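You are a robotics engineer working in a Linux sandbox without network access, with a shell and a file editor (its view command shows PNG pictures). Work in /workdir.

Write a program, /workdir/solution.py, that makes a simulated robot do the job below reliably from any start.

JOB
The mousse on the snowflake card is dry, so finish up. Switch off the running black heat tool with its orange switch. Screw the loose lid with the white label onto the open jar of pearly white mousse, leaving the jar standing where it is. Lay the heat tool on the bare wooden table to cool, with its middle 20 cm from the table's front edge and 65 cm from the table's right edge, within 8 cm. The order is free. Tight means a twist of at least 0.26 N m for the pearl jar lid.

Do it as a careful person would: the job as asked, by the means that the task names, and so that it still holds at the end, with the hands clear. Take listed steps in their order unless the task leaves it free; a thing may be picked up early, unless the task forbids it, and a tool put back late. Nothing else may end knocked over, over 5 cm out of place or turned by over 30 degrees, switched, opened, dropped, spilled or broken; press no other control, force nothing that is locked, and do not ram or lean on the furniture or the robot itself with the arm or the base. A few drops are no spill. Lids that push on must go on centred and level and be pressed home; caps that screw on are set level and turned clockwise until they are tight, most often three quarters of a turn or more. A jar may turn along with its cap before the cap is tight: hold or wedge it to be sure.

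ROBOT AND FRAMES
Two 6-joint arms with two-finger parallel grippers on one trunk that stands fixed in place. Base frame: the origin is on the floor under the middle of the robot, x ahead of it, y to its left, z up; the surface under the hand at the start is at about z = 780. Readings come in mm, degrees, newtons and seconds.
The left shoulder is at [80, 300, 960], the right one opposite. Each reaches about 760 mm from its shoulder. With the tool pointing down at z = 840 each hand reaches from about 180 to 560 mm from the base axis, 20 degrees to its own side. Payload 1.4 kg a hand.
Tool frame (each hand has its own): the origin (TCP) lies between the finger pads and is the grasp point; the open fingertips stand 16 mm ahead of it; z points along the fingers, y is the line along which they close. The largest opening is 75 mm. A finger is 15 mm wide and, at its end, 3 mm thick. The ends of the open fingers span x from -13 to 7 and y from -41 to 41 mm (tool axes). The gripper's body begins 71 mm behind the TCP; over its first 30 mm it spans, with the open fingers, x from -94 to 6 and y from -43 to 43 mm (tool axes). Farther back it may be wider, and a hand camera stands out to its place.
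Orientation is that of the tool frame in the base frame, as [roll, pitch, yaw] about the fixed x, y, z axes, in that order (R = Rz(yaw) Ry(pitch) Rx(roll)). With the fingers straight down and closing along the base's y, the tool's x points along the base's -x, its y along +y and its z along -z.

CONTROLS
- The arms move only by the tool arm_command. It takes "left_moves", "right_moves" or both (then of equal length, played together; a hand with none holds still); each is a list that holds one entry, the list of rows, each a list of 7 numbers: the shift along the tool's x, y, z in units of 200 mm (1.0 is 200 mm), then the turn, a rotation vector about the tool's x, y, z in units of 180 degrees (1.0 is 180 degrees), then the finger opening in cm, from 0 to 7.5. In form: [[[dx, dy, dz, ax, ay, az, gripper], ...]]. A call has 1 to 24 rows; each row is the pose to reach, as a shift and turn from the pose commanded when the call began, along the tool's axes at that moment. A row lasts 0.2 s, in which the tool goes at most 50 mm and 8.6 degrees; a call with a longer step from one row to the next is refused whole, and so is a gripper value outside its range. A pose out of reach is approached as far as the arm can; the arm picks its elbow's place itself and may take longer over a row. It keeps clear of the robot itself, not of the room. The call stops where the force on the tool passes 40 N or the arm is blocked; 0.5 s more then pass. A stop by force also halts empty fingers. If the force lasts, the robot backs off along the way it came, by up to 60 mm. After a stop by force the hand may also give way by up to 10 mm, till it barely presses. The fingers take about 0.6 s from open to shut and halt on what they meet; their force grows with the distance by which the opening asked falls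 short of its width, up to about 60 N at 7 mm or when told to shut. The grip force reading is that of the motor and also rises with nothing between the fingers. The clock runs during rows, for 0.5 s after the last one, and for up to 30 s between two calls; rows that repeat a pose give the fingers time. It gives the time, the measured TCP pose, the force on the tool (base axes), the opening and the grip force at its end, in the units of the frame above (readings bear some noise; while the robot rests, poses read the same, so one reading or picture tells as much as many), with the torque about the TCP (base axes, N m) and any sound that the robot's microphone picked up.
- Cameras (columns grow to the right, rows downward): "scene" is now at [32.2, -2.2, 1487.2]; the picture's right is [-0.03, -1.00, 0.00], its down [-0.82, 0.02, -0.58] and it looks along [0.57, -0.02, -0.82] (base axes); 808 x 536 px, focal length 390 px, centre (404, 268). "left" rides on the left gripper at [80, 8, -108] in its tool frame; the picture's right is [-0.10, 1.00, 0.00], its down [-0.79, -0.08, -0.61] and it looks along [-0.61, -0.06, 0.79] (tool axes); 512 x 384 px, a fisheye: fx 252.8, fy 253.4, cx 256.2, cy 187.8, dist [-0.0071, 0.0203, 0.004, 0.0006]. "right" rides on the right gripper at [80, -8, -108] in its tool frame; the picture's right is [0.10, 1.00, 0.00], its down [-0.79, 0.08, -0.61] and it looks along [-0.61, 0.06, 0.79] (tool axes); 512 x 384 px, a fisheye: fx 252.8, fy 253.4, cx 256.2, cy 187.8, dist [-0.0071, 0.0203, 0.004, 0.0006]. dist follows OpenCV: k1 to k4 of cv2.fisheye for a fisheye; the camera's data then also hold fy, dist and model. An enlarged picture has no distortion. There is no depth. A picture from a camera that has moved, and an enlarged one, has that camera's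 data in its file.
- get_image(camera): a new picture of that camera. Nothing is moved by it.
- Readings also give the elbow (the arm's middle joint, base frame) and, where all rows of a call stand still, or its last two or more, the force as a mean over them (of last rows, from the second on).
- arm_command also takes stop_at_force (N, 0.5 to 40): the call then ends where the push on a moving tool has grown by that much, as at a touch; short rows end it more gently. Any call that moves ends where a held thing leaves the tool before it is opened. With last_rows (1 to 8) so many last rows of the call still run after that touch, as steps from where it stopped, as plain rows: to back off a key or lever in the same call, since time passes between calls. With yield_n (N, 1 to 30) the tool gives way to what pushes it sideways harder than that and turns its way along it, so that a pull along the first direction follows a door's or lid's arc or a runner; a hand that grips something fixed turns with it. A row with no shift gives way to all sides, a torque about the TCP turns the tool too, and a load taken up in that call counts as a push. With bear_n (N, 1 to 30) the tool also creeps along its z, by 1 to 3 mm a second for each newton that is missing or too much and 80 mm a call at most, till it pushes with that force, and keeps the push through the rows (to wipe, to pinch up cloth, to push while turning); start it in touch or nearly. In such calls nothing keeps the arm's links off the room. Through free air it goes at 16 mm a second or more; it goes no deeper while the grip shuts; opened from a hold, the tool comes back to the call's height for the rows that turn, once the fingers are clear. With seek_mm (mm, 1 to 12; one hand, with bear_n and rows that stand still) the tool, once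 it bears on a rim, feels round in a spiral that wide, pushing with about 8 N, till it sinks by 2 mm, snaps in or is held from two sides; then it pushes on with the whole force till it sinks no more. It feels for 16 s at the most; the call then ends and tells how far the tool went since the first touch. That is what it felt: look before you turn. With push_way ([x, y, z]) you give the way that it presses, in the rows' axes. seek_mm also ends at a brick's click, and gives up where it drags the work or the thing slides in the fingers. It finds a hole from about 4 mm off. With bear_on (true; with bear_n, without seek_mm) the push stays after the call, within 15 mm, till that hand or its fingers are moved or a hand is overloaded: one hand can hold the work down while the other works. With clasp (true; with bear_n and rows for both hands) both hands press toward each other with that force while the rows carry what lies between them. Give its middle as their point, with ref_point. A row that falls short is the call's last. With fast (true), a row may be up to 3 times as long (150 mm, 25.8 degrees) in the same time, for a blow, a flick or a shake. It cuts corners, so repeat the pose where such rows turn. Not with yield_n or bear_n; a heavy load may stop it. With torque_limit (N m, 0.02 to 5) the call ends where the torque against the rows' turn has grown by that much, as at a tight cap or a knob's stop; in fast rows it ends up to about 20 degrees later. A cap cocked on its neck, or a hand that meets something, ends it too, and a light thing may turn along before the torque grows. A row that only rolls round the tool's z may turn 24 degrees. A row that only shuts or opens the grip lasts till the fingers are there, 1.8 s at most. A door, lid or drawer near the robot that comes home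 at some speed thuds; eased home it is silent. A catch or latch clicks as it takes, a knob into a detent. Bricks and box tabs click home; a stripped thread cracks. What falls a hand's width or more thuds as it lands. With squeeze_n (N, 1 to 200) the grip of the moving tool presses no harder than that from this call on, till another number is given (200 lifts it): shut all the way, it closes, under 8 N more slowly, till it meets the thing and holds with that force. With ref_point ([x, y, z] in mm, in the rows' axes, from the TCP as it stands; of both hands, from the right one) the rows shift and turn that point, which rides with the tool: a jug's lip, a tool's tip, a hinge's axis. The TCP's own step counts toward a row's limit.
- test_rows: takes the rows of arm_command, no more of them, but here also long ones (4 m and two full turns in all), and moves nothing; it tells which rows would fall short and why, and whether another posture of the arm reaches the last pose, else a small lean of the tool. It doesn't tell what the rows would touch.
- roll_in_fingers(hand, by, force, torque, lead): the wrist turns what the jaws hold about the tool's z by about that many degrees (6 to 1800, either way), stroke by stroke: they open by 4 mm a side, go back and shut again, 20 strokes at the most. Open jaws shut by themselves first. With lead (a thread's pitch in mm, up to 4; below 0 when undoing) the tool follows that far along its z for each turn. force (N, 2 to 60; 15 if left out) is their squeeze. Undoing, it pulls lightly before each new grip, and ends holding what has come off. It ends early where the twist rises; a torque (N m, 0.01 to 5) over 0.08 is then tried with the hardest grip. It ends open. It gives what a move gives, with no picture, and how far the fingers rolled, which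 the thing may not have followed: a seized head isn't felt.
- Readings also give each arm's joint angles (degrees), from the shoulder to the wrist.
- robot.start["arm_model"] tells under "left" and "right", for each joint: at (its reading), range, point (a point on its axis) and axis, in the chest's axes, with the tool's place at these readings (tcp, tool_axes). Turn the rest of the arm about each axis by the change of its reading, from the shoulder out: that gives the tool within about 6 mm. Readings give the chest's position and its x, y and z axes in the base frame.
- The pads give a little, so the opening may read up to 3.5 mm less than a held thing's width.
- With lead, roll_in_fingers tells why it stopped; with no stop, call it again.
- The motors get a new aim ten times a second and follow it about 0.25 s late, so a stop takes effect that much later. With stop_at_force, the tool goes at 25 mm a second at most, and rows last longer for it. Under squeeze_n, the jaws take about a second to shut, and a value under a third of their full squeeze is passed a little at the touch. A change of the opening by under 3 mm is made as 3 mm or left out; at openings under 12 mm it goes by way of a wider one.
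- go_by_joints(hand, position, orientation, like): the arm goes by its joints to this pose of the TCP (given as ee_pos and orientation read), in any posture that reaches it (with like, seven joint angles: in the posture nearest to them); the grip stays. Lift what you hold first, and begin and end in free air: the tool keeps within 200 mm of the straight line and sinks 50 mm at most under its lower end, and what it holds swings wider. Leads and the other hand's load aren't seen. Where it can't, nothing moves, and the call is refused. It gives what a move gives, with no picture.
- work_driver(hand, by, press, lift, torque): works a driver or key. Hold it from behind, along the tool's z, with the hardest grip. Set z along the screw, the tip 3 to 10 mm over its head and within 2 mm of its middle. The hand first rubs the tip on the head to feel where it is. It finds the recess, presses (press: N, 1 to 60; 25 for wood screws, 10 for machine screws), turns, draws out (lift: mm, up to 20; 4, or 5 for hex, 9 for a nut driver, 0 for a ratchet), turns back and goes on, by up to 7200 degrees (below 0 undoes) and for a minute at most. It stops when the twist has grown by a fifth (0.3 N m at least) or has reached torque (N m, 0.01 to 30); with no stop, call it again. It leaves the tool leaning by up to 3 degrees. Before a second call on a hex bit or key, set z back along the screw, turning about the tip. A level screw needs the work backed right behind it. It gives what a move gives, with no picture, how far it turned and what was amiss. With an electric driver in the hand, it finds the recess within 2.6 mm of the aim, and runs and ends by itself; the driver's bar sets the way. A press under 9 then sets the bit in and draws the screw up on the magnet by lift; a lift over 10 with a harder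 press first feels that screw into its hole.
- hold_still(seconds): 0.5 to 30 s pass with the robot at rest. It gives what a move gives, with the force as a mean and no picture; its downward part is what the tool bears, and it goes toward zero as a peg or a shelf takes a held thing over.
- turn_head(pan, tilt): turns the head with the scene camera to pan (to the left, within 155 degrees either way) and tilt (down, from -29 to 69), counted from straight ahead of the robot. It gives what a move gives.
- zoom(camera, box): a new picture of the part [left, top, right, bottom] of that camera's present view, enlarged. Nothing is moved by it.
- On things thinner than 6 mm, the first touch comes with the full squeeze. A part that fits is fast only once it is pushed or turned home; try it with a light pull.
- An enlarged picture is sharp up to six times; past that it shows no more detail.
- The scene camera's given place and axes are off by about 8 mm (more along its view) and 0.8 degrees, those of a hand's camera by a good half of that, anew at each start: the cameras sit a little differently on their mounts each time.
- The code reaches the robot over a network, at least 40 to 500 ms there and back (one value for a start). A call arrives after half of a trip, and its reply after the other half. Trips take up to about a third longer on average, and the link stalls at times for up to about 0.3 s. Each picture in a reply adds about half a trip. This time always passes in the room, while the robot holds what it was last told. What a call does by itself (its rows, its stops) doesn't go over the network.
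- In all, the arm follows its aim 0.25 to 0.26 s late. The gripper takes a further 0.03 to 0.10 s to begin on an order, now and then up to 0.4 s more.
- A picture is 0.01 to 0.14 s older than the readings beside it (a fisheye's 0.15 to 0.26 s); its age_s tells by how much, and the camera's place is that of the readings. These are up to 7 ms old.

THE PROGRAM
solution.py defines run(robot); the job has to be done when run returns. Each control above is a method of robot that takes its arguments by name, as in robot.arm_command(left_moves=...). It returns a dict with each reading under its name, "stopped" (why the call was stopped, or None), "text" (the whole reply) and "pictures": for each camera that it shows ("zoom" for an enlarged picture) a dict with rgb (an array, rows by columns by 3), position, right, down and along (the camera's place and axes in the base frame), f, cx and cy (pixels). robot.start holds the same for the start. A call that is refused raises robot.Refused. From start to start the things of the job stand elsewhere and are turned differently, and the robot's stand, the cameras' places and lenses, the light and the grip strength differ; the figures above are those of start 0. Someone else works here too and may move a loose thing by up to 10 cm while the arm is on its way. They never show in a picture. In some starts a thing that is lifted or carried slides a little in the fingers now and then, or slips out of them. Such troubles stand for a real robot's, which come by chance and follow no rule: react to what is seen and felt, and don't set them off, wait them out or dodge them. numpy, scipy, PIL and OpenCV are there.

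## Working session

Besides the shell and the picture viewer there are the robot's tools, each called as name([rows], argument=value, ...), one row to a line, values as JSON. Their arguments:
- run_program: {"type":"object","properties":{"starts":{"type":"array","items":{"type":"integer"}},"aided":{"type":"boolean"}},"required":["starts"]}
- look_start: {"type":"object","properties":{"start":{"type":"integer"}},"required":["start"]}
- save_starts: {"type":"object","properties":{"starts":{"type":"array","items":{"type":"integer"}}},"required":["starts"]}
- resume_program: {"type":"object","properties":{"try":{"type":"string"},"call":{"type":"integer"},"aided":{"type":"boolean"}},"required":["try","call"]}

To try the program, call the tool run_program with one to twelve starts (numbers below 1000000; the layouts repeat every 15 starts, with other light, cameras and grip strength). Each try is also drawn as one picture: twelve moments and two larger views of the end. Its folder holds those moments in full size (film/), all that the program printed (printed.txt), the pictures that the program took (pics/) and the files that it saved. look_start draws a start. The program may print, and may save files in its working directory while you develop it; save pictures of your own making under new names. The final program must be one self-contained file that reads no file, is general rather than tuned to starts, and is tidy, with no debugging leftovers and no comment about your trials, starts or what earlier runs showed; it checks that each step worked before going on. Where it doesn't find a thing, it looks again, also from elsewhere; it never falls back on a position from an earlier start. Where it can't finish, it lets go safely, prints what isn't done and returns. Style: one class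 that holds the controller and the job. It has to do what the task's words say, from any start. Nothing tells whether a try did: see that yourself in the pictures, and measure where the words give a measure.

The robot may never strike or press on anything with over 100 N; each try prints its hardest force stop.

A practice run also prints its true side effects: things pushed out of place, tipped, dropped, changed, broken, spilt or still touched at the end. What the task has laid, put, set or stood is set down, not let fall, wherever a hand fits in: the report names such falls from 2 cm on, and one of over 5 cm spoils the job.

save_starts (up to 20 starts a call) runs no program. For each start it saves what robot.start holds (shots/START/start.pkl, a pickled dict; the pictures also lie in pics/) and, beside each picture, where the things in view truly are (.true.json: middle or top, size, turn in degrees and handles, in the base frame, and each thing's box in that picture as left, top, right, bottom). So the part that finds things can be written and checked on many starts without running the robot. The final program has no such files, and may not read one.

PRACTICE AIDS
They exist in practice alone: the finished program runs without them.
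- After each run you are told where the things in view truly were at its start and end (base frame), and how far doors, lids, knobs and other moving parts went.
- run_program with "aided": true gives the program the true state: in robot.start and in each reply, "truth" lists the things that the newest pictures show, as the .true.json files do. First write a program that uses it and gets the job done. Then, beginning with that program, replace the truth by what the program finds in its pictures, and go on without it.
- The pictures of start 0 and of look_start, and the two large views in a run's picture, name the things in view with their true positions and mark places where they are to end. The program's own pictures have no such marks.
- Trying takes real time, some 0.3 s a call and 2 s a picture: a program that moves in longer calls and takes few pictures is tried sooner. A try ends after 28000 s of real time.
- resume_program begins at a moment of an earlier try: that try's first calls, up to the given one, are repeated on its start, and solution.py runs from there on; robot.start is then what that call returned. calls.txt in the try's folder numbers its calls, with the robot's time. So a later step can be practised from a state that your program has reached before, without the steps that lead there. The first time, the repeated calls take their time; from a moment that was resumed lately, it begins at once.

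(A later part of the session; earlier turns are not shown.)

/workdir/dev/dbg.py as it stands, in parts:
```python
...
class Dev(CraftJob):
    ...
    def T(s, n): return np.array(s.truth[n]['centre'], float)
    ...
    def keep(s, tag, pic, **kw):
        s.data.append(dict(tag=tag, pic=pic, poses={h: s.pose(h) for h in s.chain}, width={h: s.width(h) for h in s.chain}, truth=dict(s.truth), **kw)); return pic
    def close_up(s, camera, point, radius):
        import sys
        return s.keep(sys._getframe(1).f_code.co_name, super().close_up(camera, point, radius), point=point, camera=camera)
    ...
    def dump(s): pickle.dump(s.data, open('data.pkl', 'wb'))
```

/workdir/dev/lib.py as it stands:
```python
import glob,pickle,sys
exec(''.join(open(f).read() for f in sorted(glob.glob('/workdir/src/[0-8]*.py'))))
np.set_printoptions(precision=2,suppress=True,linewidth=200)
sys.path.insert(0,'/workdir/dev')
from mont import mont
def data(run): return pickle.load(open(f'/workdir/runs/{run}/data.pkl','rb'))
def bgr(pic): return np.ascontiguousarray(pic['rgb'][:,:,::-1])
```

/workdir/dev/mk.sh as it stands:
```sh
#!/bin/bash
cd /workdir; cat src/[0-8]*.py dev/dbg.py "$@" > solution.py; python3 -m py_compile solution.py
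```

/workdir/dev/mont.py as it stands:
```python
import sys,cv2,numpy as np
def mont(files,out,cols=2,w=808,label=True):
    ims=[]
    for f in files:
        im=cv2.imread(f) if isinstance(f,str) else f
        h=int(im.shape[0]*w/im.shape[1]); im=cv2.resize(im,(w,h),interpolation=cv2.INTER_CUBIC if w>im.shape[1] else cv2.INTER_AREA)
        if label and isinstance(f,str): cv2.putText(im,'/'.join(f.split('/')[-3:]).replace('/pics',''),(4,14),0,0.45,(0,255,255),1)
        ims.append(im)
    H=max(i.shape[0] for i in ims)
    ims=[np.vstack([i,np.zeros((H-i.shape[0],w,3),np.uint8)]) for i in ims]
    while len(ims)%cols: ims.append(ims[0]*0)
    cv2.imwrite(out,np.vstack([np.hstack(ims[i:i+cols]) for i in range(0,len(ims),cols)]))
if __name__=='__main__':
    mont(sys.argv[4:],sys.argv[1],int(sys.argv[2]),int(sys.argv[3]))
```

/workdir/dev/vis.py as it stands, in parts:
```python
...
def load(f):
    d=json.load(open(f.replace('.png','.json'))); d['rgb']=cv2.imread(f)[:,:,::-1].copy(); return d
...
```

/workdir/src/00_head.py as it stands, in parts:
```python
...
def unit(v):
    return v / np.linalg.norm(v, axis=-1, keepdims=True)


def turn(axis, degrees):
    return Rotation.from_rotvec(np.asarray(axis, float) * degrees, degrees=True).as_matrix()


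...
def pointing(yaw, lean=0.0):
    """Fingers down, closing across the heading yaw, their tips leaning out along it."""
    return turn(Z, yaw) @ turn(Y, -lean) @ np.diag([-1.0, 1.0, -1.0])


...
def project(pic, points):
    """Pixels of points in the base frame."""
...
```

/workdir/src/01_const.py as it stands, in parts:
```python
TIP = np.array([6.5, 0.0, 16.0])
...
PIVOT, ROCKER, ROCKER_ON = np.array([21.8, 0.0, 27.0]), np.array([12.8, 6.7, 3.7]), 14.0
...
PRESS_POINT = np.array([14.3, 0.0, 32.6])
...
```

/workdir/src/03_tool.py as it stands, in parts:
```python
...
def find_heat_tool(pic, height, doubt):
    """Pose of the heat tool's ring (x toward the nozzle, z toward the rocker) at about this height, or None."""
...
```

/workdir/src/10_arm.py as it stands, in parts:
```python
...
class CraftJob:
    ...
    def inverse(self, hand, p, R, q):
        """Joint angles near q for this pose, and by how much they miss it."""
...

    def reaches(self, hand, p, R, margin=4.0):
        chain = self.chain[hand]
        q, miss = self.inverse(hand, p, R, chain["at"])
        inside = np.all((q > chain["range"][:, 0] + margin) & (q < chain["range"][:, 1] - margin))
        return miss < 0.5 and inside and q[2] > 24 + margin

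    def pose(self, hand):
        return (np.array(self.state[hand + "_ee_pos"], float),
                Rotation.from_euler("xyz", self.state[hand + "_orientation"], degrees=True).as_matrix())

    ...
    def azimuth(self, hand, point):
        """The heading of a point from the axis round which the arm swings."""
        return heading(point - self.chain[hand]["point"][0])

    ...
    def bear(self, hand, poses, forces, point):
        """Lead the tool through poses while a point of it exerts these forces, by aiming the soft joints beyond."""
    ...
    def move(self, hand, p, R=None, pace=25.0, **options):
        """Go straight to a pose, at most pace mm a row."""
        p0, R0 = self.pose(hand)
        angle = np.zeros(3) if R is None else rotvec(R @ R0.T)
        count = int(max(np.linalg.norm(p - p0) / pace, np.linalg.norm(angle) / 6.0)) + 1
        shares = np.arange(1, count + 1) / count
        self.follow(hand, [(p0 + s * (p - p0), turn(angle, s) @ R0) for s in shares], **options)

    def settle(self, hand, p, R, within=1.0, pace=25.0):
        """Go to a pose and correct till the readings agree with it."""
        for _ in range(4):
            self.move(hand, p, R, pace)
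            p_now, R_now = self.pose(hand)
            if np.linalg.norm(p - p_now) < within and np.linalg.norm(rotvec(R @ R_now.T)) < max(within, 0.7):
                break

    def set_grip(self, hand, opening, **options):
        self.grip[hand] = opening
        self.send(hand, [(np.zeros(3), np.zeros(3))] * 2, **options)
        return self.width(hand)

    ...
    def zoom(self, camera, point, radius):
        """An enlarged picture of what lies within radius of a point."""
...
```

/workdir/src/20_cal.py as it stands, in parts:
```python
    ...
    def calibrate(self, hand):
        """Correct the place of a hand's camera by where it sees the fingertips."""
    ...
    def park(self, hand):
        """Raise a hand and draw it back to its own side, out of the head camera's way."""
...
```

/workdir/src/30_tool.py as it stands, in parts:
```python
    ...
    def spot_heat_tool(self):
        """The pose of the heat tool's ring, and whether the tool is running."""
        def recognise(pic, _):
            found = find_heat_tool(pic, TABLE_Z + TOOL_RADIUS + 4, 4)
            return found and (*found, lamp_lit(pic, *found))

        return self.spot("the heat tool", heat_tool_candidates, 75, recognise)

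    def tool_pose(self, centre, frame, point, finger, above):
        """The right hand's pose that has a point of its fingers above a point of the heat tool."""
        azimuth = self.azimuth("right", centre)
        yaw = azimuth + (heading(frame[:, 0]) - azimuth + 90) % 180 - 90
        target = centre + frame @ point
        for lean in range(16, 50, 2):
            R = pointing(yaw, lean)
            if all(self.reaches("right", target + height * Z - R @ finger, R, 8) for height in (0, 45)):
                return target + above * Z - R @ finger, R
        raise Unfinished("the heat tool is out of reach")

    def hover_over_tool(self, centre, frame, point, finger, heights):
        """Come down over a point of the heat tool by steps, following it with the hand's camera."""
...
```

View /workdir/pics/m.png

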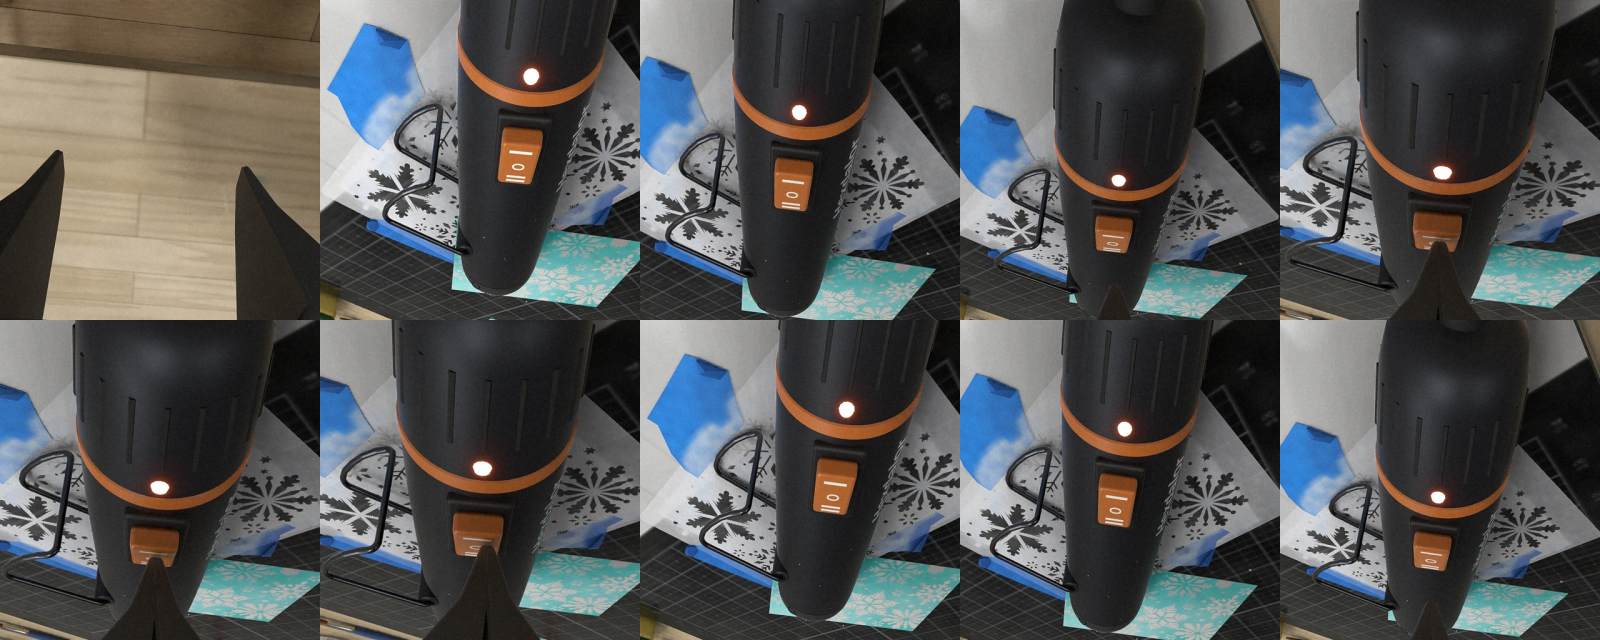

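```bash
cd /workdir && python3 - <<'E'
exec(open('/workdir/dev/lib.py').read())
d=data('011_start8'); ims=[]
for i in (6,7,8,14,15,16,22,23,24):
    e=d[i]; pic=e['pic']; p,R=e['poses']['right']
    f=find_heat_tool(pic,812,20)
    if f is None: print(i,None); continue
    c,F=f; print(i,'tip in tool',(p+R@TIP-c)@F,'lean',np.degrees(np.arccos(-R[2,2])))
    if i in (6,8,16):
        im=bgr(pic); u=project(pic,p+R@TIP); cv2.circle(im,tuple(u.astype(int).tolist()),2,(0,255,0),-1)
        w=project(pic,c+F@PRESS_POINT); cv2.circle(im,tuple(w.astype(int).tolist()),2,(255,0,0),-1)
        u=u.astype(int); ims.append(im[u[1]-130:u[1]+50,u[0]-90:u[0]+90])
mont(ims,'pics/m.png',3,400)
class Rb: start=pickle.load(open('shots/0/start.pkl','rb'))
j=CraftJob(Rb)
for P in ([611,-58,846],[611,-158,846],[561,-108,846],[511,-108,846]):
    P=np.array(P,float); az=j.azimuth('right',P)
    for yaw in (az,45):
        out=[]
        for lean in range(16,50,4):
            R=pointing(yaw,lean); q,m=j.inverse('right',P-R@TIP,R,j.chain['right']['at']); out.append(f'{lean}:{q[2]:.0f}' if m<.5 else '-')
        print(P,round(yaw),*out)
E
```

```text
   tool fit [602.1 -66.7 813.1  45.9   0.4   0.8  11.8] 0.89 0.72
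6 tip in tool [12.79  0.98 35.16] lean 37.60101984618542
   tool fit [601.7 -67.9 812.   46.1   0.7   0.9  11.8] 0.88 0.69
7 tip in tool [14.29  1.   34.93] lean 37.801800008168755
   tool fit [597.5 -72.6 810.4  44.4   3.3  -0.4  12.4] 0.84 0.67
8 tip in tool [15.35  3.02 35.23] lean 36.70105367706644
   tool fit [600.9 -67.5 813.1  45.2   0.7   0.1  11.5] 0.89 0.7
14 tip in tool [14.71  0.04 34.81] lean 37.80011250307475
   tool fit [600.6 -67.9 812.   45.9   0.8   0.3  11.8] 0.88 0.67
15 tip in tool [15.29  0.59 34.66] lean 37.50102353656149
   tool fit [598.1 -71.  810.7  45.    4.2  -1.9  14.6] 0.88 0.7
16 tip in tool [18.5   1.9  34.73] lean 37.80404989531198
   tool fit [611.3 -78.4 813.5  50.4   2.5   1.   12.1] 0.88 0.7
22 tip in tool [14.37 -0.34 35.23] lean 40.1
   tool fit [610.8 -79.6 812.3  49.    3.2  -0.8  13.4] 0.87 0.71
23 tip in tool [13.02  0.87 35.65] lean 39.503810868070296
   tool fit [608.5 -82.1 809.8  49.6  -1.5  -1.6  11.8] 0.88 0.73
24 tip in tool [18.64  2.12 33.72] lean 39.21069842923004
[611. -58. 846.] 24 - - - - 32:37 36:52 40:63 44:71 48:79
[611. -58. 846.] 45 - - - - 32:28 36:46 40:58 44:66 48:74
[ 611. -158.  846.] 14 - - 24:31 28:49 32:60 36:70 40:78 44:85 48:91
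[ 611. -158.  846.] 45 - - - 28:40 32:52 36:61 40:69 44:76 48:82
[ 561. -108.  846.] 21 16:20 20:45 24:57 28:67 32:76 36:83 40:90 44:96 48:102
[ 561. -108.  846.] 45 - 20:42 24:54 28:64 32:72 36:79 40:85 44:91 48:97
[ 511. -108.  846.] 23 16:62 20:71 24:79 28:86 32:93 36:99 40:105 44:110 48:115
[ 511. -108.  846.] 45 16:61 20:70 24:77 28:84 32:90 36:96 40:101 44:107 48:111
```

View /workdir/pics/m.png

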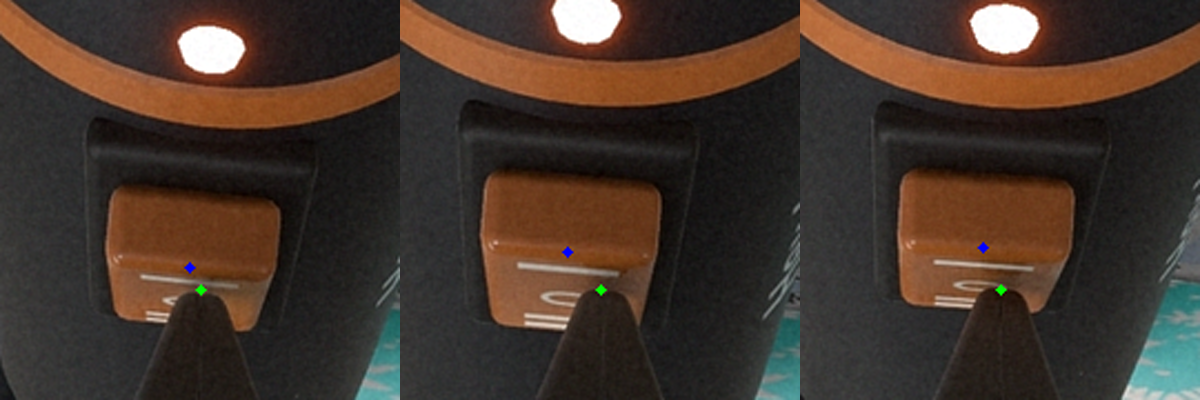

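```bash
cd /workdir && python3 - <<'E'
p='/workdir/src/30_tool.py'; s=open(p).read()
s=s.replace('''            if all(self.reaches("right", target + height * Z - R @ finger, R, 8) for height in (0, 45)):
                return target + above * Z - R @ finger, R''','''            if self.reaches("right", target - R @ finger, R, 24):
                return target + above * turn(R[:, 1], lean / 2) @ Z - R @ finger, R''')
open(p,'w').write(s)
E
python3 -c "
exec(open('/workdir/dev/lib.py').read())
R=pointing(0,40); print(turn(R[:,1],20)@Z, turn(R[:,1],-20)@Z, -R[:,2])"
sed -i 's/turn(R\[:, 1\], lean \/ 2) @ Z/unit(Z - R[:, 2])/' src/30_tool.py
sed -i 's/inside = np.all((q > chain\["range"\]\[:, 0\] + margin) & (q < chain\["range"\]\[:, 1\] - margin))/inside = np.all((q > chain["range"][:, 0] + 4) \& (q < chain["range"][:, 1] - 4))/; s/def reaches(self, hand, p, R, margin=4.0):/def reaches(self, hand, p, R, elbow=28.0):/; s/q\[2\] > 24 + margin/q[2] > elbow/' src/10_arm.py
sed -i 's/target - R @ finger, R, 24)/target - R @ finger, R, 48)/' src/30_tool.py
cat > dev/e9.py <<'E'
def run(robot):
    j = Dev(robot); j.verbose = lambda n: 'bear' in n; h='right'
    try:
        j.park('left'); j.park('right'); j.calibrate(h)
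        centre, frame, _ = j.spot_heat_tool()
        j.move('left', centre+frame@[14,170,60], pointing(-45,35))
        j.set_grip(h, 0, squeeze_n=30)
        P=np.array([12.5,-1.5,34.5])
        j.move(h, *j.tool_pose(centre, frame, P, TIP, 90))
        centre, frame = j.hover_over_tool(centre, frame, P, TIP, (60, 20))
        p, R = j.tool_pose(centre, frame, P, TIP, 0)
        j.settle(h, p + 4 * Z, R, within=1.0, pace=5)
        def look():
            f=find_heat_tool(j.close_up(h, centre + frame @ PIVOT / 2, 55),centre[2],20); a,B=j.pose(h)
            if f: print('     tip', (a+B@TIP-f[0])@f[1])
            j.keep('side',j.zoom('left',centre+frame@P,45))
        look()
        way, push = unit(frame @ [0,-0.15,-1]), 0.0
        for harder in (3, 6, 9, 12, 15, 18, 22, 26):
            j.bear(h, [(p-frame[:,1]*min(harder/2,4), R)] * 3, np.outer(np.linspace(push, harder, 4)[1:], way), TIP)
            push = harder; look()
            if np.linalg.norm(j.pose(h)[0] - p) > 10 + push / 2 or j.truth['heat tool switch']['now']<3: break
        j.bear(h, [(p, R)] * 6, np.outer(np.linspace(push, 0, 7)[1:], way), TIP)
        j.move(h, p + 25 * Z, R, pace=8); look()
    finally: j.dump()
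E
dev/mk.sh dev/e9.py
```

```text
[0.34 0.   0.94] [-0.34  0.    0.94] [-0.64 -0.    0.77]
```

run_program(starts=[8], aided=true)

```text
start 8: the program ran to its end; ended at 45 s after 39 calls; force stops 0; side effects: none; picture: runs/012_start8/film.png
truly, at the start (base frame, mm): heat tool switch middle [617.0, -53.0, 841.0], turned to 14.0 degrees (shut 0.0, open 14.0); pearl mousse jar middle [477.0, 96.0, 795.0], turned -6.0 degrees; heat tool middle [641.0, -28.0, 813.0], turned 45.0 degrees; craft table middle [702.0, 50.0, 390.0], turned -90.0 degrees; pearl jar lid middle [440.0, 210.0, 787.0], turned -90.0 degrees; craft spatula middle [400.0, 454.0, 786.0], turned -90.0 degrees; plain teal card middle [595.0, 435.0, 780.0], its own corners [[536.0, 501.0, 780.0], [546.0, 361.0, 780.0], [654.0, 369.0, 780.0], [644.0, 509.0, 780.0]], 100% lying open; heat tool cord middle [655.0, -359.0, 788.0]; left tape strip middle [643.0, 54.0, 789.0], turned -90.0 degrees; heat tool plug middle [680.0, -525.0, 828.0], turned -90.0 degrees; right tape strip middle [683.0, -82.0, 789.0], turned -90.0 degrees; white card middle [730.0, 440.0, 780.0], its own corners [[682.0, 514.0, 780.0], [670.0, 375.0, 780.0], [778.0, 366.0, 780.0], [790.0, 505.0, 780.0]], 100% lying open; wire stand middle [682.0, -52.0, 813.0], turned to 0.0 degrees (shut 0.0, open 65.0); teal snowflake card middle [712.0, 96.0, 787.0], its own corners [[625.0, 112.0, 787.0], [718.0, 7.0, 788.0], [798.0, 79.0, 787.0], [706.0, 184.0, 787.0]], 100% lying open; snowflake stencil middle [677.0, -7.0, 787.0], turned -84.0 degrees; glass craft mat middle [733.0, 41.0, 783.0], turned -90.0 degrees
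truly, at the end (base frame, mm): heat tool switch middle [617.0, -54.0, 841.0], turned to 14.0 degrees (shut 0.0, open 14.0); pearl mousse jar middle [477.0, 96.0, 795.0], turned -6.0 degrees; heat tool middle [643.0, -31.0, 813.0], turned 41.0 degrees; craft table middle [702.0, 50.0, 390.0], turned -90.0 degrees; wire stand middle [682.0, -58.0, 813.0], turned to 0.0 degrees (shut 0.0, open 65.0); right tape strip middle [682.0, -82.0, 789.0], turned -90.0 degrees; snowflake stencil middle [677.0, -7.0, 787.0], turned -84.0 degrees; left tape strip middle [643.0, 53.0, 789.0], turned -90.0 degrees; pearl jar lid middle [440.0, 210.0, 787.0], turned -90.0 degrees; glass craft mat middle [733.0, 41.0, 783.0], turned -90.0 degrees; far tape strip middle [763.0, 15.0, 789.0], turned -90.0 degrees; teal snowflake card middle [712.0, 96.0, 787.0], its own corners [[625.0, 112.0, 787.0], [717.0, 7.0, 788.0], [798.0, 79.0, 787.0], [706.0, 184.0, 787.0]], 100% lying open; heat tool cord middle [654.0, -357.0, 788.0]; sponge middle [960.0, -10.0, 796.0]; pale snowflake card middle [846.0, 233.0, 787.0], its own corners [[776.0, 287.0, 787.0], [812.0, 151.0, 787.0], [916.0, 179.0, 787.0], [881.0, 314.0, 787.0]], 100% lying open; plain teal card middle [595.0, 435.0, 780.0], its own corners [[536.0, 501.0, 780.0], [546.0, 361.0, 780.0], [654.0, 369.0, 780.0], [644.0, 509.0, 780.0]], 100% lying open
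truly, parts that move: heat tool switch turns from 0 (shut) to 14 (open) degrees: 14 at the start, 13.7 to 14 on the way, 14 at the end; wire stand turns from 0 (shut) to 65 (open) degrees: 0 at the start, 0 to 0 on the way, 0 at the end
   tool fit [620.9 -72.  810.9  44.6  -0.6  -1.3  14.8] 0.99 1.0
   lamp 253.0
   tool fit [601.6 -64.1 814.6  46.   -0.5   0.   11.8] 0.86 0.87
   tool fit [601.6 -65.8 814.9  46.   -0.4   0.6  11.8] 0.85 0.86
   tool fit [601.5 -67.1 814.9  45.6   0.4   0.4  11.8] 0.88 1.0
   tool fit [602.1 -66.6 814.6  45.8   0.6   0.7  11.8] 0.88 0.86
     tip [11.9 -1.1 38.9]
bear r t 32.5 [608.3 -64.7 865.1] F [-3.4 -1.2  2.6] T [-5.  5.  2.] w 0.0 tool [641, -28, 813] 45.0 0 switch [617, -53, 841] 13.8  stand [682, -52, 813] 0.0  
   tool fit [602.4 -68.3 813.1  45.8   1.    0.7  11.8] 0.88 0.72
     tip [10.7 -1.4 35.5]
bear r t 35.0 [611.3 -65.6 863.4] F [1.6 1.4 5.6] T [ 6.  7. -2.] w 0.0 tool [641, -28, 813] 45.0 0 switch [617, -53, 841] 13.7  stand [682, -52, 813] 0.0  
   tool fit [601.2 -71.5 812.8  44.8   3.5  -0.   11.8] 0.87 0.74
     tip [13.8 -3.2 34.9]
bear r t 37.5 [616.  -66.4 861.5] F [-2.7  0.2  6.6] T [12. -2.  1.] w 0.0 tool [642, -29, 813] 45.0 2 switch [618, -54, 841] 13.7  stand [682, -52, 812] 0.0  
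   tool fit [600.4 -73.6 812.1  44.6   7.2   1.5  22.1] 0.85 0.97
     tip [16.6 -5.2 35.3]
bear r t 40.0 [611.4 -82.1 846.9] F [-2.2 -0.8  7.3] T [ 9. -9. -3.] w 0.0 tool [642, -34, 817] 41.0 8 switch [616, -61, 841] 13.9  stand [681, -61, 813] 0.0  
   tool fit [595.5 -72.4 809.6  46.4   4.3   8.7  22.3] 0.79 1.0
     tip [  6.  -15.6  23.6]
bear r t 43.1 [608.5 -66.  857.7] F [ 1.9  0.1 -0.7] T [-7.  2.  3.] w 0.0 tool [641, -29, 813] 41.0 4 switch [614, -50, 841] 14.0  stand [680, -56, 817] 0.0  
   tool fit [600.9 -65.5 816.9  41.3   0.1   0.3  11.8] 0.86 0.89
     tip [14.3  2.  56.2]
```

```bash
cd /workdir && python3 - <<'E'
exec(open('/workdir/dev/lib.py').read())
d=data('012_start8')
a=[bgr(e['pic']) for e in d if e['tag']=='side'][:5]; b=[bgr(e['pic']) for e in d if e['tag']=='look'][:5]
mont(a+b,'pics/m.png',5,330)
E
```

```text
(no output)
```

View /workdir/pics/m.png

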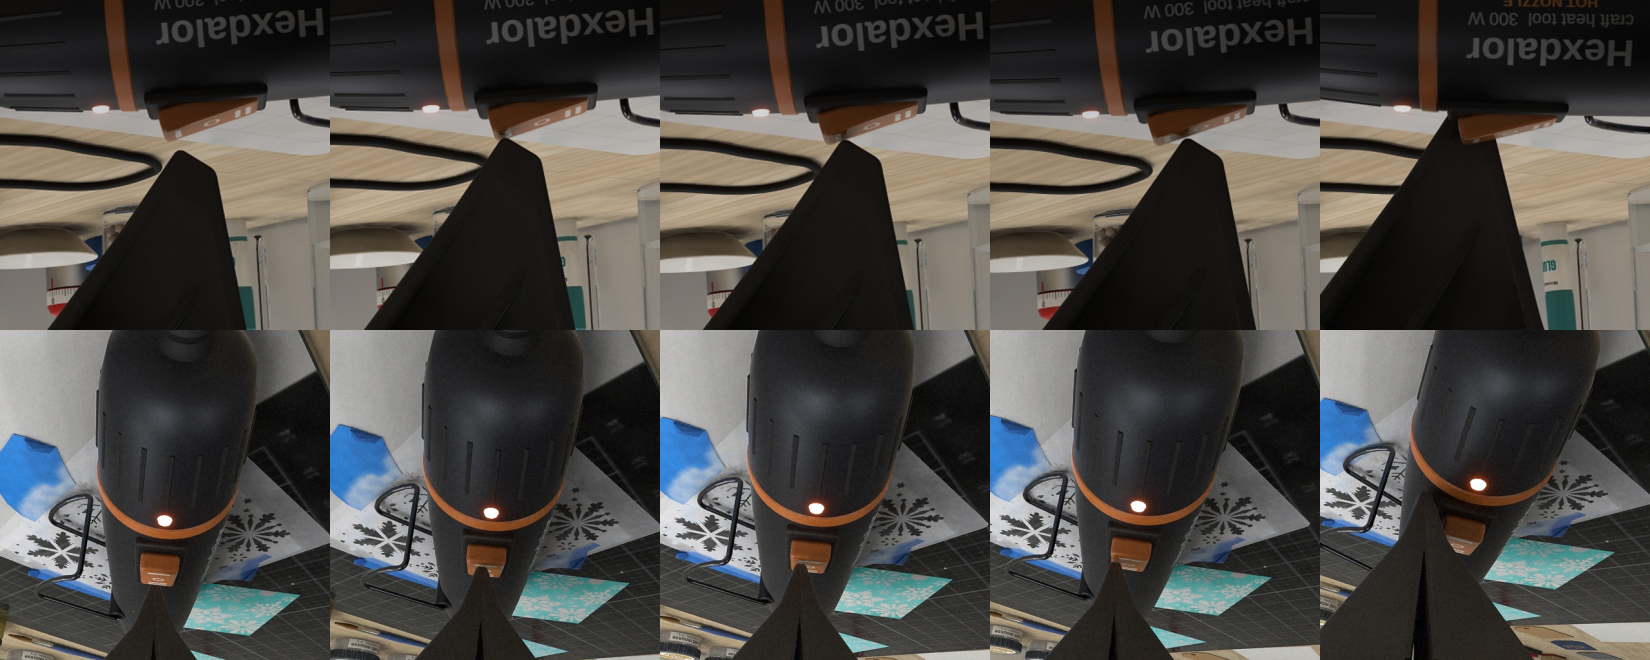

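```bash
cd /workdir && sed -i '/print("   tool fit"/d; /print("   lamp"/d' src/03_tool.py && cat > dev/e9.py <<'E'
def run(robot):
    j = Dev(robot); j.verbose = lambda n: 'bear' in n; h='right'
    try:
        j.park('left'); j.park('right'); j.calibrate(h)
        centre, frame, _ = j.spot_heat_tool()
        j.set_grip(h, 0, squeeze_n=30)
        P=np.array([13.5,-1.5,34.8])
        j.move(h, *j.tool_pose(centre, frame, P, TIP, 90))
        centre, frame = j.hover_over_tool(centre, frame, P, TIP, (60, 20))
        p, R = j.tool_pose(centre, frame, P, TIP, 0)
        j.settle(h, p + 3 * Z, R, within=1.0, pace=5)
        def look():
            f=find_heat_tool(j.close_up(h, centre + frame @ PIVOT / 2, 55),centre[2],20); a,B=j.pose(h)
            if f: print('     tip', (a+B@TIP-f[0])@f[1], Rotation.from_matrix(frame.T@f[1]).as_euler('ZYX',degrees=True))
        look()
        way, push = -frame @ turn(Y,13) @ Z, 0.0
        for harder in (3, 7, 11, 15, 20, 26):
            j.bear(h, [(p, R)] * 2, np.outer(np.linspace(push, harder, 3)[1:], way), TIP)
            push = harder; look()
            if np.linalg.norm(j.pose(h)[0] - p) > 8 + push / 2 or j.truth['heat tool switch']['now']<3: break
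        j.verbose=None
        j.bear(h, [(p, R)] * 6, np.outer(np.linspace(push, 0, 7)[1:], way), TIP)
        j.move(h, p + 25 * Z, R, pace=8); look()
    finally: j.dump()
E
dev/mk.sh dev/e9.py
```

```text
(no output)
```

run_program(starts=[8,5], aided=true)

```text
start 8: the program crashed; ended at 39 s after 32 calls; force stops 1, the hardest at 163 N; side effects: glass mat is still touched; picture: runs/013_start8/film.png
truly, at the start (base frame, mm): heat tool switch middle [617.0, -53.0, 841.0], turned to 14.0 degrees (shut 0.0, open 14.0); pearl mousse jar middle [477.0, 96.0, 795.0], turned -6.0 degrees; heat tool middle [641.0, -28.0, 813.0], turned 45.0 degrees; craft table middle [702.0, 50.0, 390.0], turned -90.0 degrees; pearl jar lid middle [440.0, 210.0, 787.0], turned -90.0 degrees; craft spatula middle [400.0, 454.0, 786.0], turned -90.0 degrees; plain teal card middle [595.0, 435.0, 780.0], its own corners [[536.0, 501.0, 780.0], [546.0, 361.0, 780.0], [654.0, 369.0, 780.0], [644.0, 509.0, 780.0]], 100% lying open; heat tool cord middle [655.0, -359.0, 788.0]; left tape strip middle [643.0, 54.0, 789.0], turned -90.0 degrees; heat tool plug middle [680.0, -525.0, 828.0], turned -90.0 degrees; right tape strip middle [683.0, -82.0, 789.0], turned -90.0 degrees; white card middle [730.0, 440.0, 780.0], its own corners [[682.0, 514.0, 780.0], [670.0, 375.0, 780.0], [778.0, 366.0, 780.0], [790.0, 505.0, 780.0]], 100% lying open; wire stand middle [682.0, -52.0, 813.0], turned to 0.0 degrees (shut 0.0, open 65.0); teal snowflake card middle [712.0, 96.0, 787.0], its own corners [[625.0, 112.0, 787.0], [718.0, 7.0, 788.0], [798.0, 79.0, 787.0], [706.0, 184.0, 787.0]], 100% lying open; snowflake stencil middle [677.0, -7.0, 787.0], turned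 -84.0 degrees; glass craft mat middle [733.0, 41.0, 783.0], turned -90.0 degrees
truly, at the end (base frame, mm): heat tool switch middle [614.0, -62.0, 841.0], turned to 14.0 degrees (shut 0.0, open 14.0); pearl mousse jar middle [477.0, 96.0, 795.0], turned -6.0 degrees; heat tool middle [635.0, -35.0, 813.0], turned 51.0 degrees; craft table middle [702.0, 50.0, 390.0], turned -90.0 degrees; wire stand middle [678.0, -54.0, 812.0], turned to 0.0 degrees (shut 0.0, open 65.0); right tape strip middle [682.0, -83.0, 789.0], turned -90.0 degrees; snowflake stencil middle [676.0, -7.0, 787.0], turned -84.0 degrees; left tape strip middle [643.0, 53.0, 789.0], turned -90.0 degrees; craft spatula middle [400.0, 454.0, 786.0], turned -90.0 degrees; glass craft mat middle [733.0, 41.0, 783.0], turned -90.0 degrees; far tape strip middle [763.0, 14.0, 789.0], turned -90.0 degrees; teal snowflake card middle [712.0, 96.0, 787.0], its own corners [[625.0, 113.0, 787.0], [717.0, 7.0, 788.0], [798.0, 79.0, 787.0], [706.0, 184.0, 787.0]], 100% lying open; pearl jar lid middle [440.0, 210.0, 787.0], turned -90.0 degrees; heat tool cord middle [656.0, -364.0, 788.0]; plain teal card middle [595.0, 435.0, 780.0], its own corners [[536.0, 501.0, 780.0], [546.0, 361.0, 780.0], [654.0, 369.0, 780.0], [644.0, 509.0, 780.0]], 100% lying open; sponge middle [960.0, -10.0, 796.0]
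truly, parts that move: heat tool switch turns from 0 (shut) to 14 (open) degrees: 14 at the start, 13.6 to 14 on the way, 14 at the end; wire stand turns from 0 (shut) to 65 (open) degrees: 0 at the start, 0 to 0 on the way, 0 at the end
     tip [13.6  0.1 38.3] [-0.1 -0.1  0. ]
bear r t 28.1 [607.6 -60.9 864.7] F [-1.4 -0.5  2.6] T [2. 5. 4.] w 0.0 tool [641, -28, 813] 46.0 0 switch [617, -53, 841] 13.9  stand [682, -52, 813] 0.0  
     tip [12.8  0.3 35.1] [-0.1  0.4  0. ]
bear r t 30.2 [610.6 -61.3 862.3] F [5.5 2.1 6.8] T [-2. -4.  1.] w 0.0 tool [641, -28, 813] 46.0 0 switch [617, -53, 841] 13.6  stand [682, -52, 813] 0.0  
     tip [16.  -1.  34.3] [0.1 0.8 0.3]
bear r t 32.3 [607.1 -62.7 859.3] F [ 4.   2.3 10.7] T [ 8. -9. -1.] w 0.0 tool [639, -30, 816] 45.0 5 switch [613, -56, 841] 13.7  stand [680, -53, 817] -0.0  
     tip [20.   1.  34.6] [-1.   2.3 -0.3]
bear r t 34.5 [600.4 -62.3 858.1] F [-2.1  0.7 13.1] T [  6. -15.  -3.] w 0.0 tool [635, -30, 816] 46.0 7 switch [608, -55, 841] 13.6  stand [676, -54, 822] -0.0  
     tip [19.1  1.3 34.9] [-0.9  3.2 -5.6]
bear r t 36.6 [597.6 -63.1 854. ] F [ 3.8  3.3 18.9] T [  2. -32.  -4.] w 0.0 tool [635, -30, 816] 46.0 8 switch [607, -54, 841] 13.6  stand [675, -53, 822] -0.0  
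     tip [18.8  1.  34.8] [-0.7  3.7 -6.8]
bear r t 38.8 [549.5 -76.5 803.7] F [ 0.9  3.8 24.3] T [ 3. -4.  1.] w 0.0 tool [635, -35, 813] 51.0 2 switch [614, -62, 841] 14.0  stand [678, -54, 812] 0.0  stopped in row 5 (right hand): the force on the tool passed its limit at 163 N (the readings are from after the stop); the commanded pose is now the measured one
Traceback (most recent call last):
  File "solution.py", line 795, in run
    j.bear(h, [(p, R)] * 2, np.outer(np.linspace(push, harder, 3)[1:], way), TIP)
    ~~~~~~^^^^^^^^^^^^^^^^^^^^^^^^^^^^^^^^^^^^^^^^^^^^^^^^^^^^^^^^^^^^^^^^^^^^^^^
  File "solution.py", line 506, in bear
    self.steer(hand, self.aim[hand], aims, 3)
    ~~~~~~~~~~^^^^^^^^^^^^^^^^^^^^^^^^^^^^^^^
  File "solution.py", line 771, in steer
    try: super().steer(hand, *a, **k)
         ~~~~~~~~~~~~~^^^^^^^^^^^^^^^
  File "solution.py", line 486, in steer
    raise Mishap(f"the {hand} hand was stopped: {stopped}")
<run_path>.Mishap: the right hand was stopped: stopped in row 5 (right hand): the force on the tool passed its limit at 163 N (the readings are from after the stop); the commanded pose is now the measured one

start 5: the program ran to its end; ended at 49 s after 33 calls; force stops 0; side effects: none; picture: runs/013_start5/film.png
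truly, at the start (base frame, mm): heat tool switch middle [517.0, -103.0, 841.0], turned to 14.0 degrees (shut 0.0, open 14.0); pearl mousse jar middle [348.0, 41.0, 795.0], turned -45.0 degrees; heat tool middle [541.0, -78.0, 813.0], turned 45.0 degrees; craft table middle [602.0, 0.0, 390.0], turned -90.0 degrees; plain teal card middle [495.0, 385.0, 780.0], its own corners [[436.0, 451.0, 780.0], [446.0, 311.0, 780.0], [554.0, 319.0, 780.0], [544.0, 459.0, 780.0]], 100% lying open; pearl jar lid middle [340.0, 160.0, 787.0], turned -90.0 degrees; craft spatula middle [300.0, 404.0, 786.0], turned -90.0 degrees; heat tool cord middle [555.0, -409.0, 788.0]; right tape strip middle [583.0, -132.0, 789.0], turned -90.0 degrees; white card middle [630.0, 390.0, 780.0], its own corners [[582.0, 464.0, 780.0], [570.0, 325.0, 780.0], [678.0, 316.0, 780.0], [690.0, 455.0, 780.0]], 100% lying open; wire stand middle [582.0, -102.0, 813.0], turned to 0.0 degrees (shut 0.0, open 65.0); snowflake stencil middle [577.0, -57.0, 787.0], turned -84.0 degrees; heat tool plug middle [580.0, -575.0, 828.0], turned -90.0 degrees; left tape strip middle [543.0, 4.0, 789.0], turned -90.0 degrees; teal snowflake card middle [612.0, 46.0, 787.0], its own corners [[525.0, 62.0, 787.0], [618.0, -43.0, 788.0], [698.0, 29.0, 787.0], [606.0, 134.0, 787.0]], 100% lying open; brown gift tag middle [750.0, 370.0, 781.0], turned -82.0 degrees
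truly, at the end (base frame, mm): heat tool switch middle [516.0, -106.0, 841.0], turned to -14.0 degrees (shut 0.0, open 14.0); pearl mousse jar middle [348.0, 41.0, 795.0], turned -45.0 degrees; heat tool middle [540.0, -80.0, 813.0], turned 46.0 degrees; craft table middle [602.0, 0.0, 390.0], turned -90.0 degrees; wire stand middle [581.0, -104.0, 812.0], turned to 0.0 degrees (shut 0.0, open 65.0); craft spatula middle [300.0, 404.0, 786.0], turned -90.0 degrees; right tape strip middle [582.0, -133.0, 788.0], turned -90.0 degrees; snowflake stencil middle [576.0, -57.0, 787.0], turned -83.0 degrees; left tape strip middle [543.0, 3.0, 788.0], turned -90.0 degrees; glass craft mat middle [633.0, -9.0, 783.0], turned -90.0 degrees; far tape strip middle [663.0, -36.0, 789.0], turned -90.0 degrees; teal snowflake card middle [611.0, 45.0, 787.0], its own corners [[525.0, 62.0, 787.0], [617.0, -43.0, 788.0], [698.0, 29.0, 787.0], [606.0, 134.0, 787.0]], 100% lying open; plain teal card middle [495.0, 385.0, 780.0], its own corners [[436.0, 451.0, 780.0], [446.0, 311.0, 780.0], [554.0, 319.0, 780.0], [544.0, 459.0, 780.0]], 100% lying open; pearl jar lid middle [340.0, 160.0, 787.0], turned -90.0 degrees; heat tool cord middle [555.0, -410.0, 788.0]; sponge middle [860.0, -60.0, 796.0]
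truly, parts that move: heat tool switch turns from 0 (shut) to 14 (open) degrees: 14 at the start, -14 to 14 on the way, -14 at the end; wire stand turns from 0 (shut) to 65 (open) degrees: 0 at the start, 0 to 0 on the way, 0 at the end
     tip [11.8 -0.4 37.7] [-0.1 -2.5  0.8]
bear r t 37.5 [ 511.2 -106.7  864.8] F [3.3 1.5 4. ] T [ 0. -1. -1.] w 0.0 tool [541, -78, 813] 45.0 0 switch [517, -103, 841] 13.8  stand [582, -102, 813] 0.0  
     tip [10.2  0.3 37. ] [ 0.5 -2.5  1.6]
bear r t 40.2 [ 508.8 -108.6  863.7] F [1.7 1.1 7. ] T [-2.  1.  0.] w 0.0 tool [540, -79, 814] 46.0 2 switch [515, -104, 841] 13.5  stand [581, -102, 815] -0.0  
     tip [ 9.8  0.2 37.3] [ 0.1 -3.6  0.8]
bear r t 42.9 [ 500.4 -113.5  857.3] F [-1.9 -0.1  8. ] T [ 3. -6.  0.] w 0.0 tool [536, -80, 816] 46.0 6 switch [509, -105, 841] -6.6  stand [577, -104, 820] -0.0  
     tip [ 6.7  0.2 31.3] [ 1.  -5.1 -2.6]
     tip [17.4  2.7 57. ] [ 0.1 -0.1  1.9]
```

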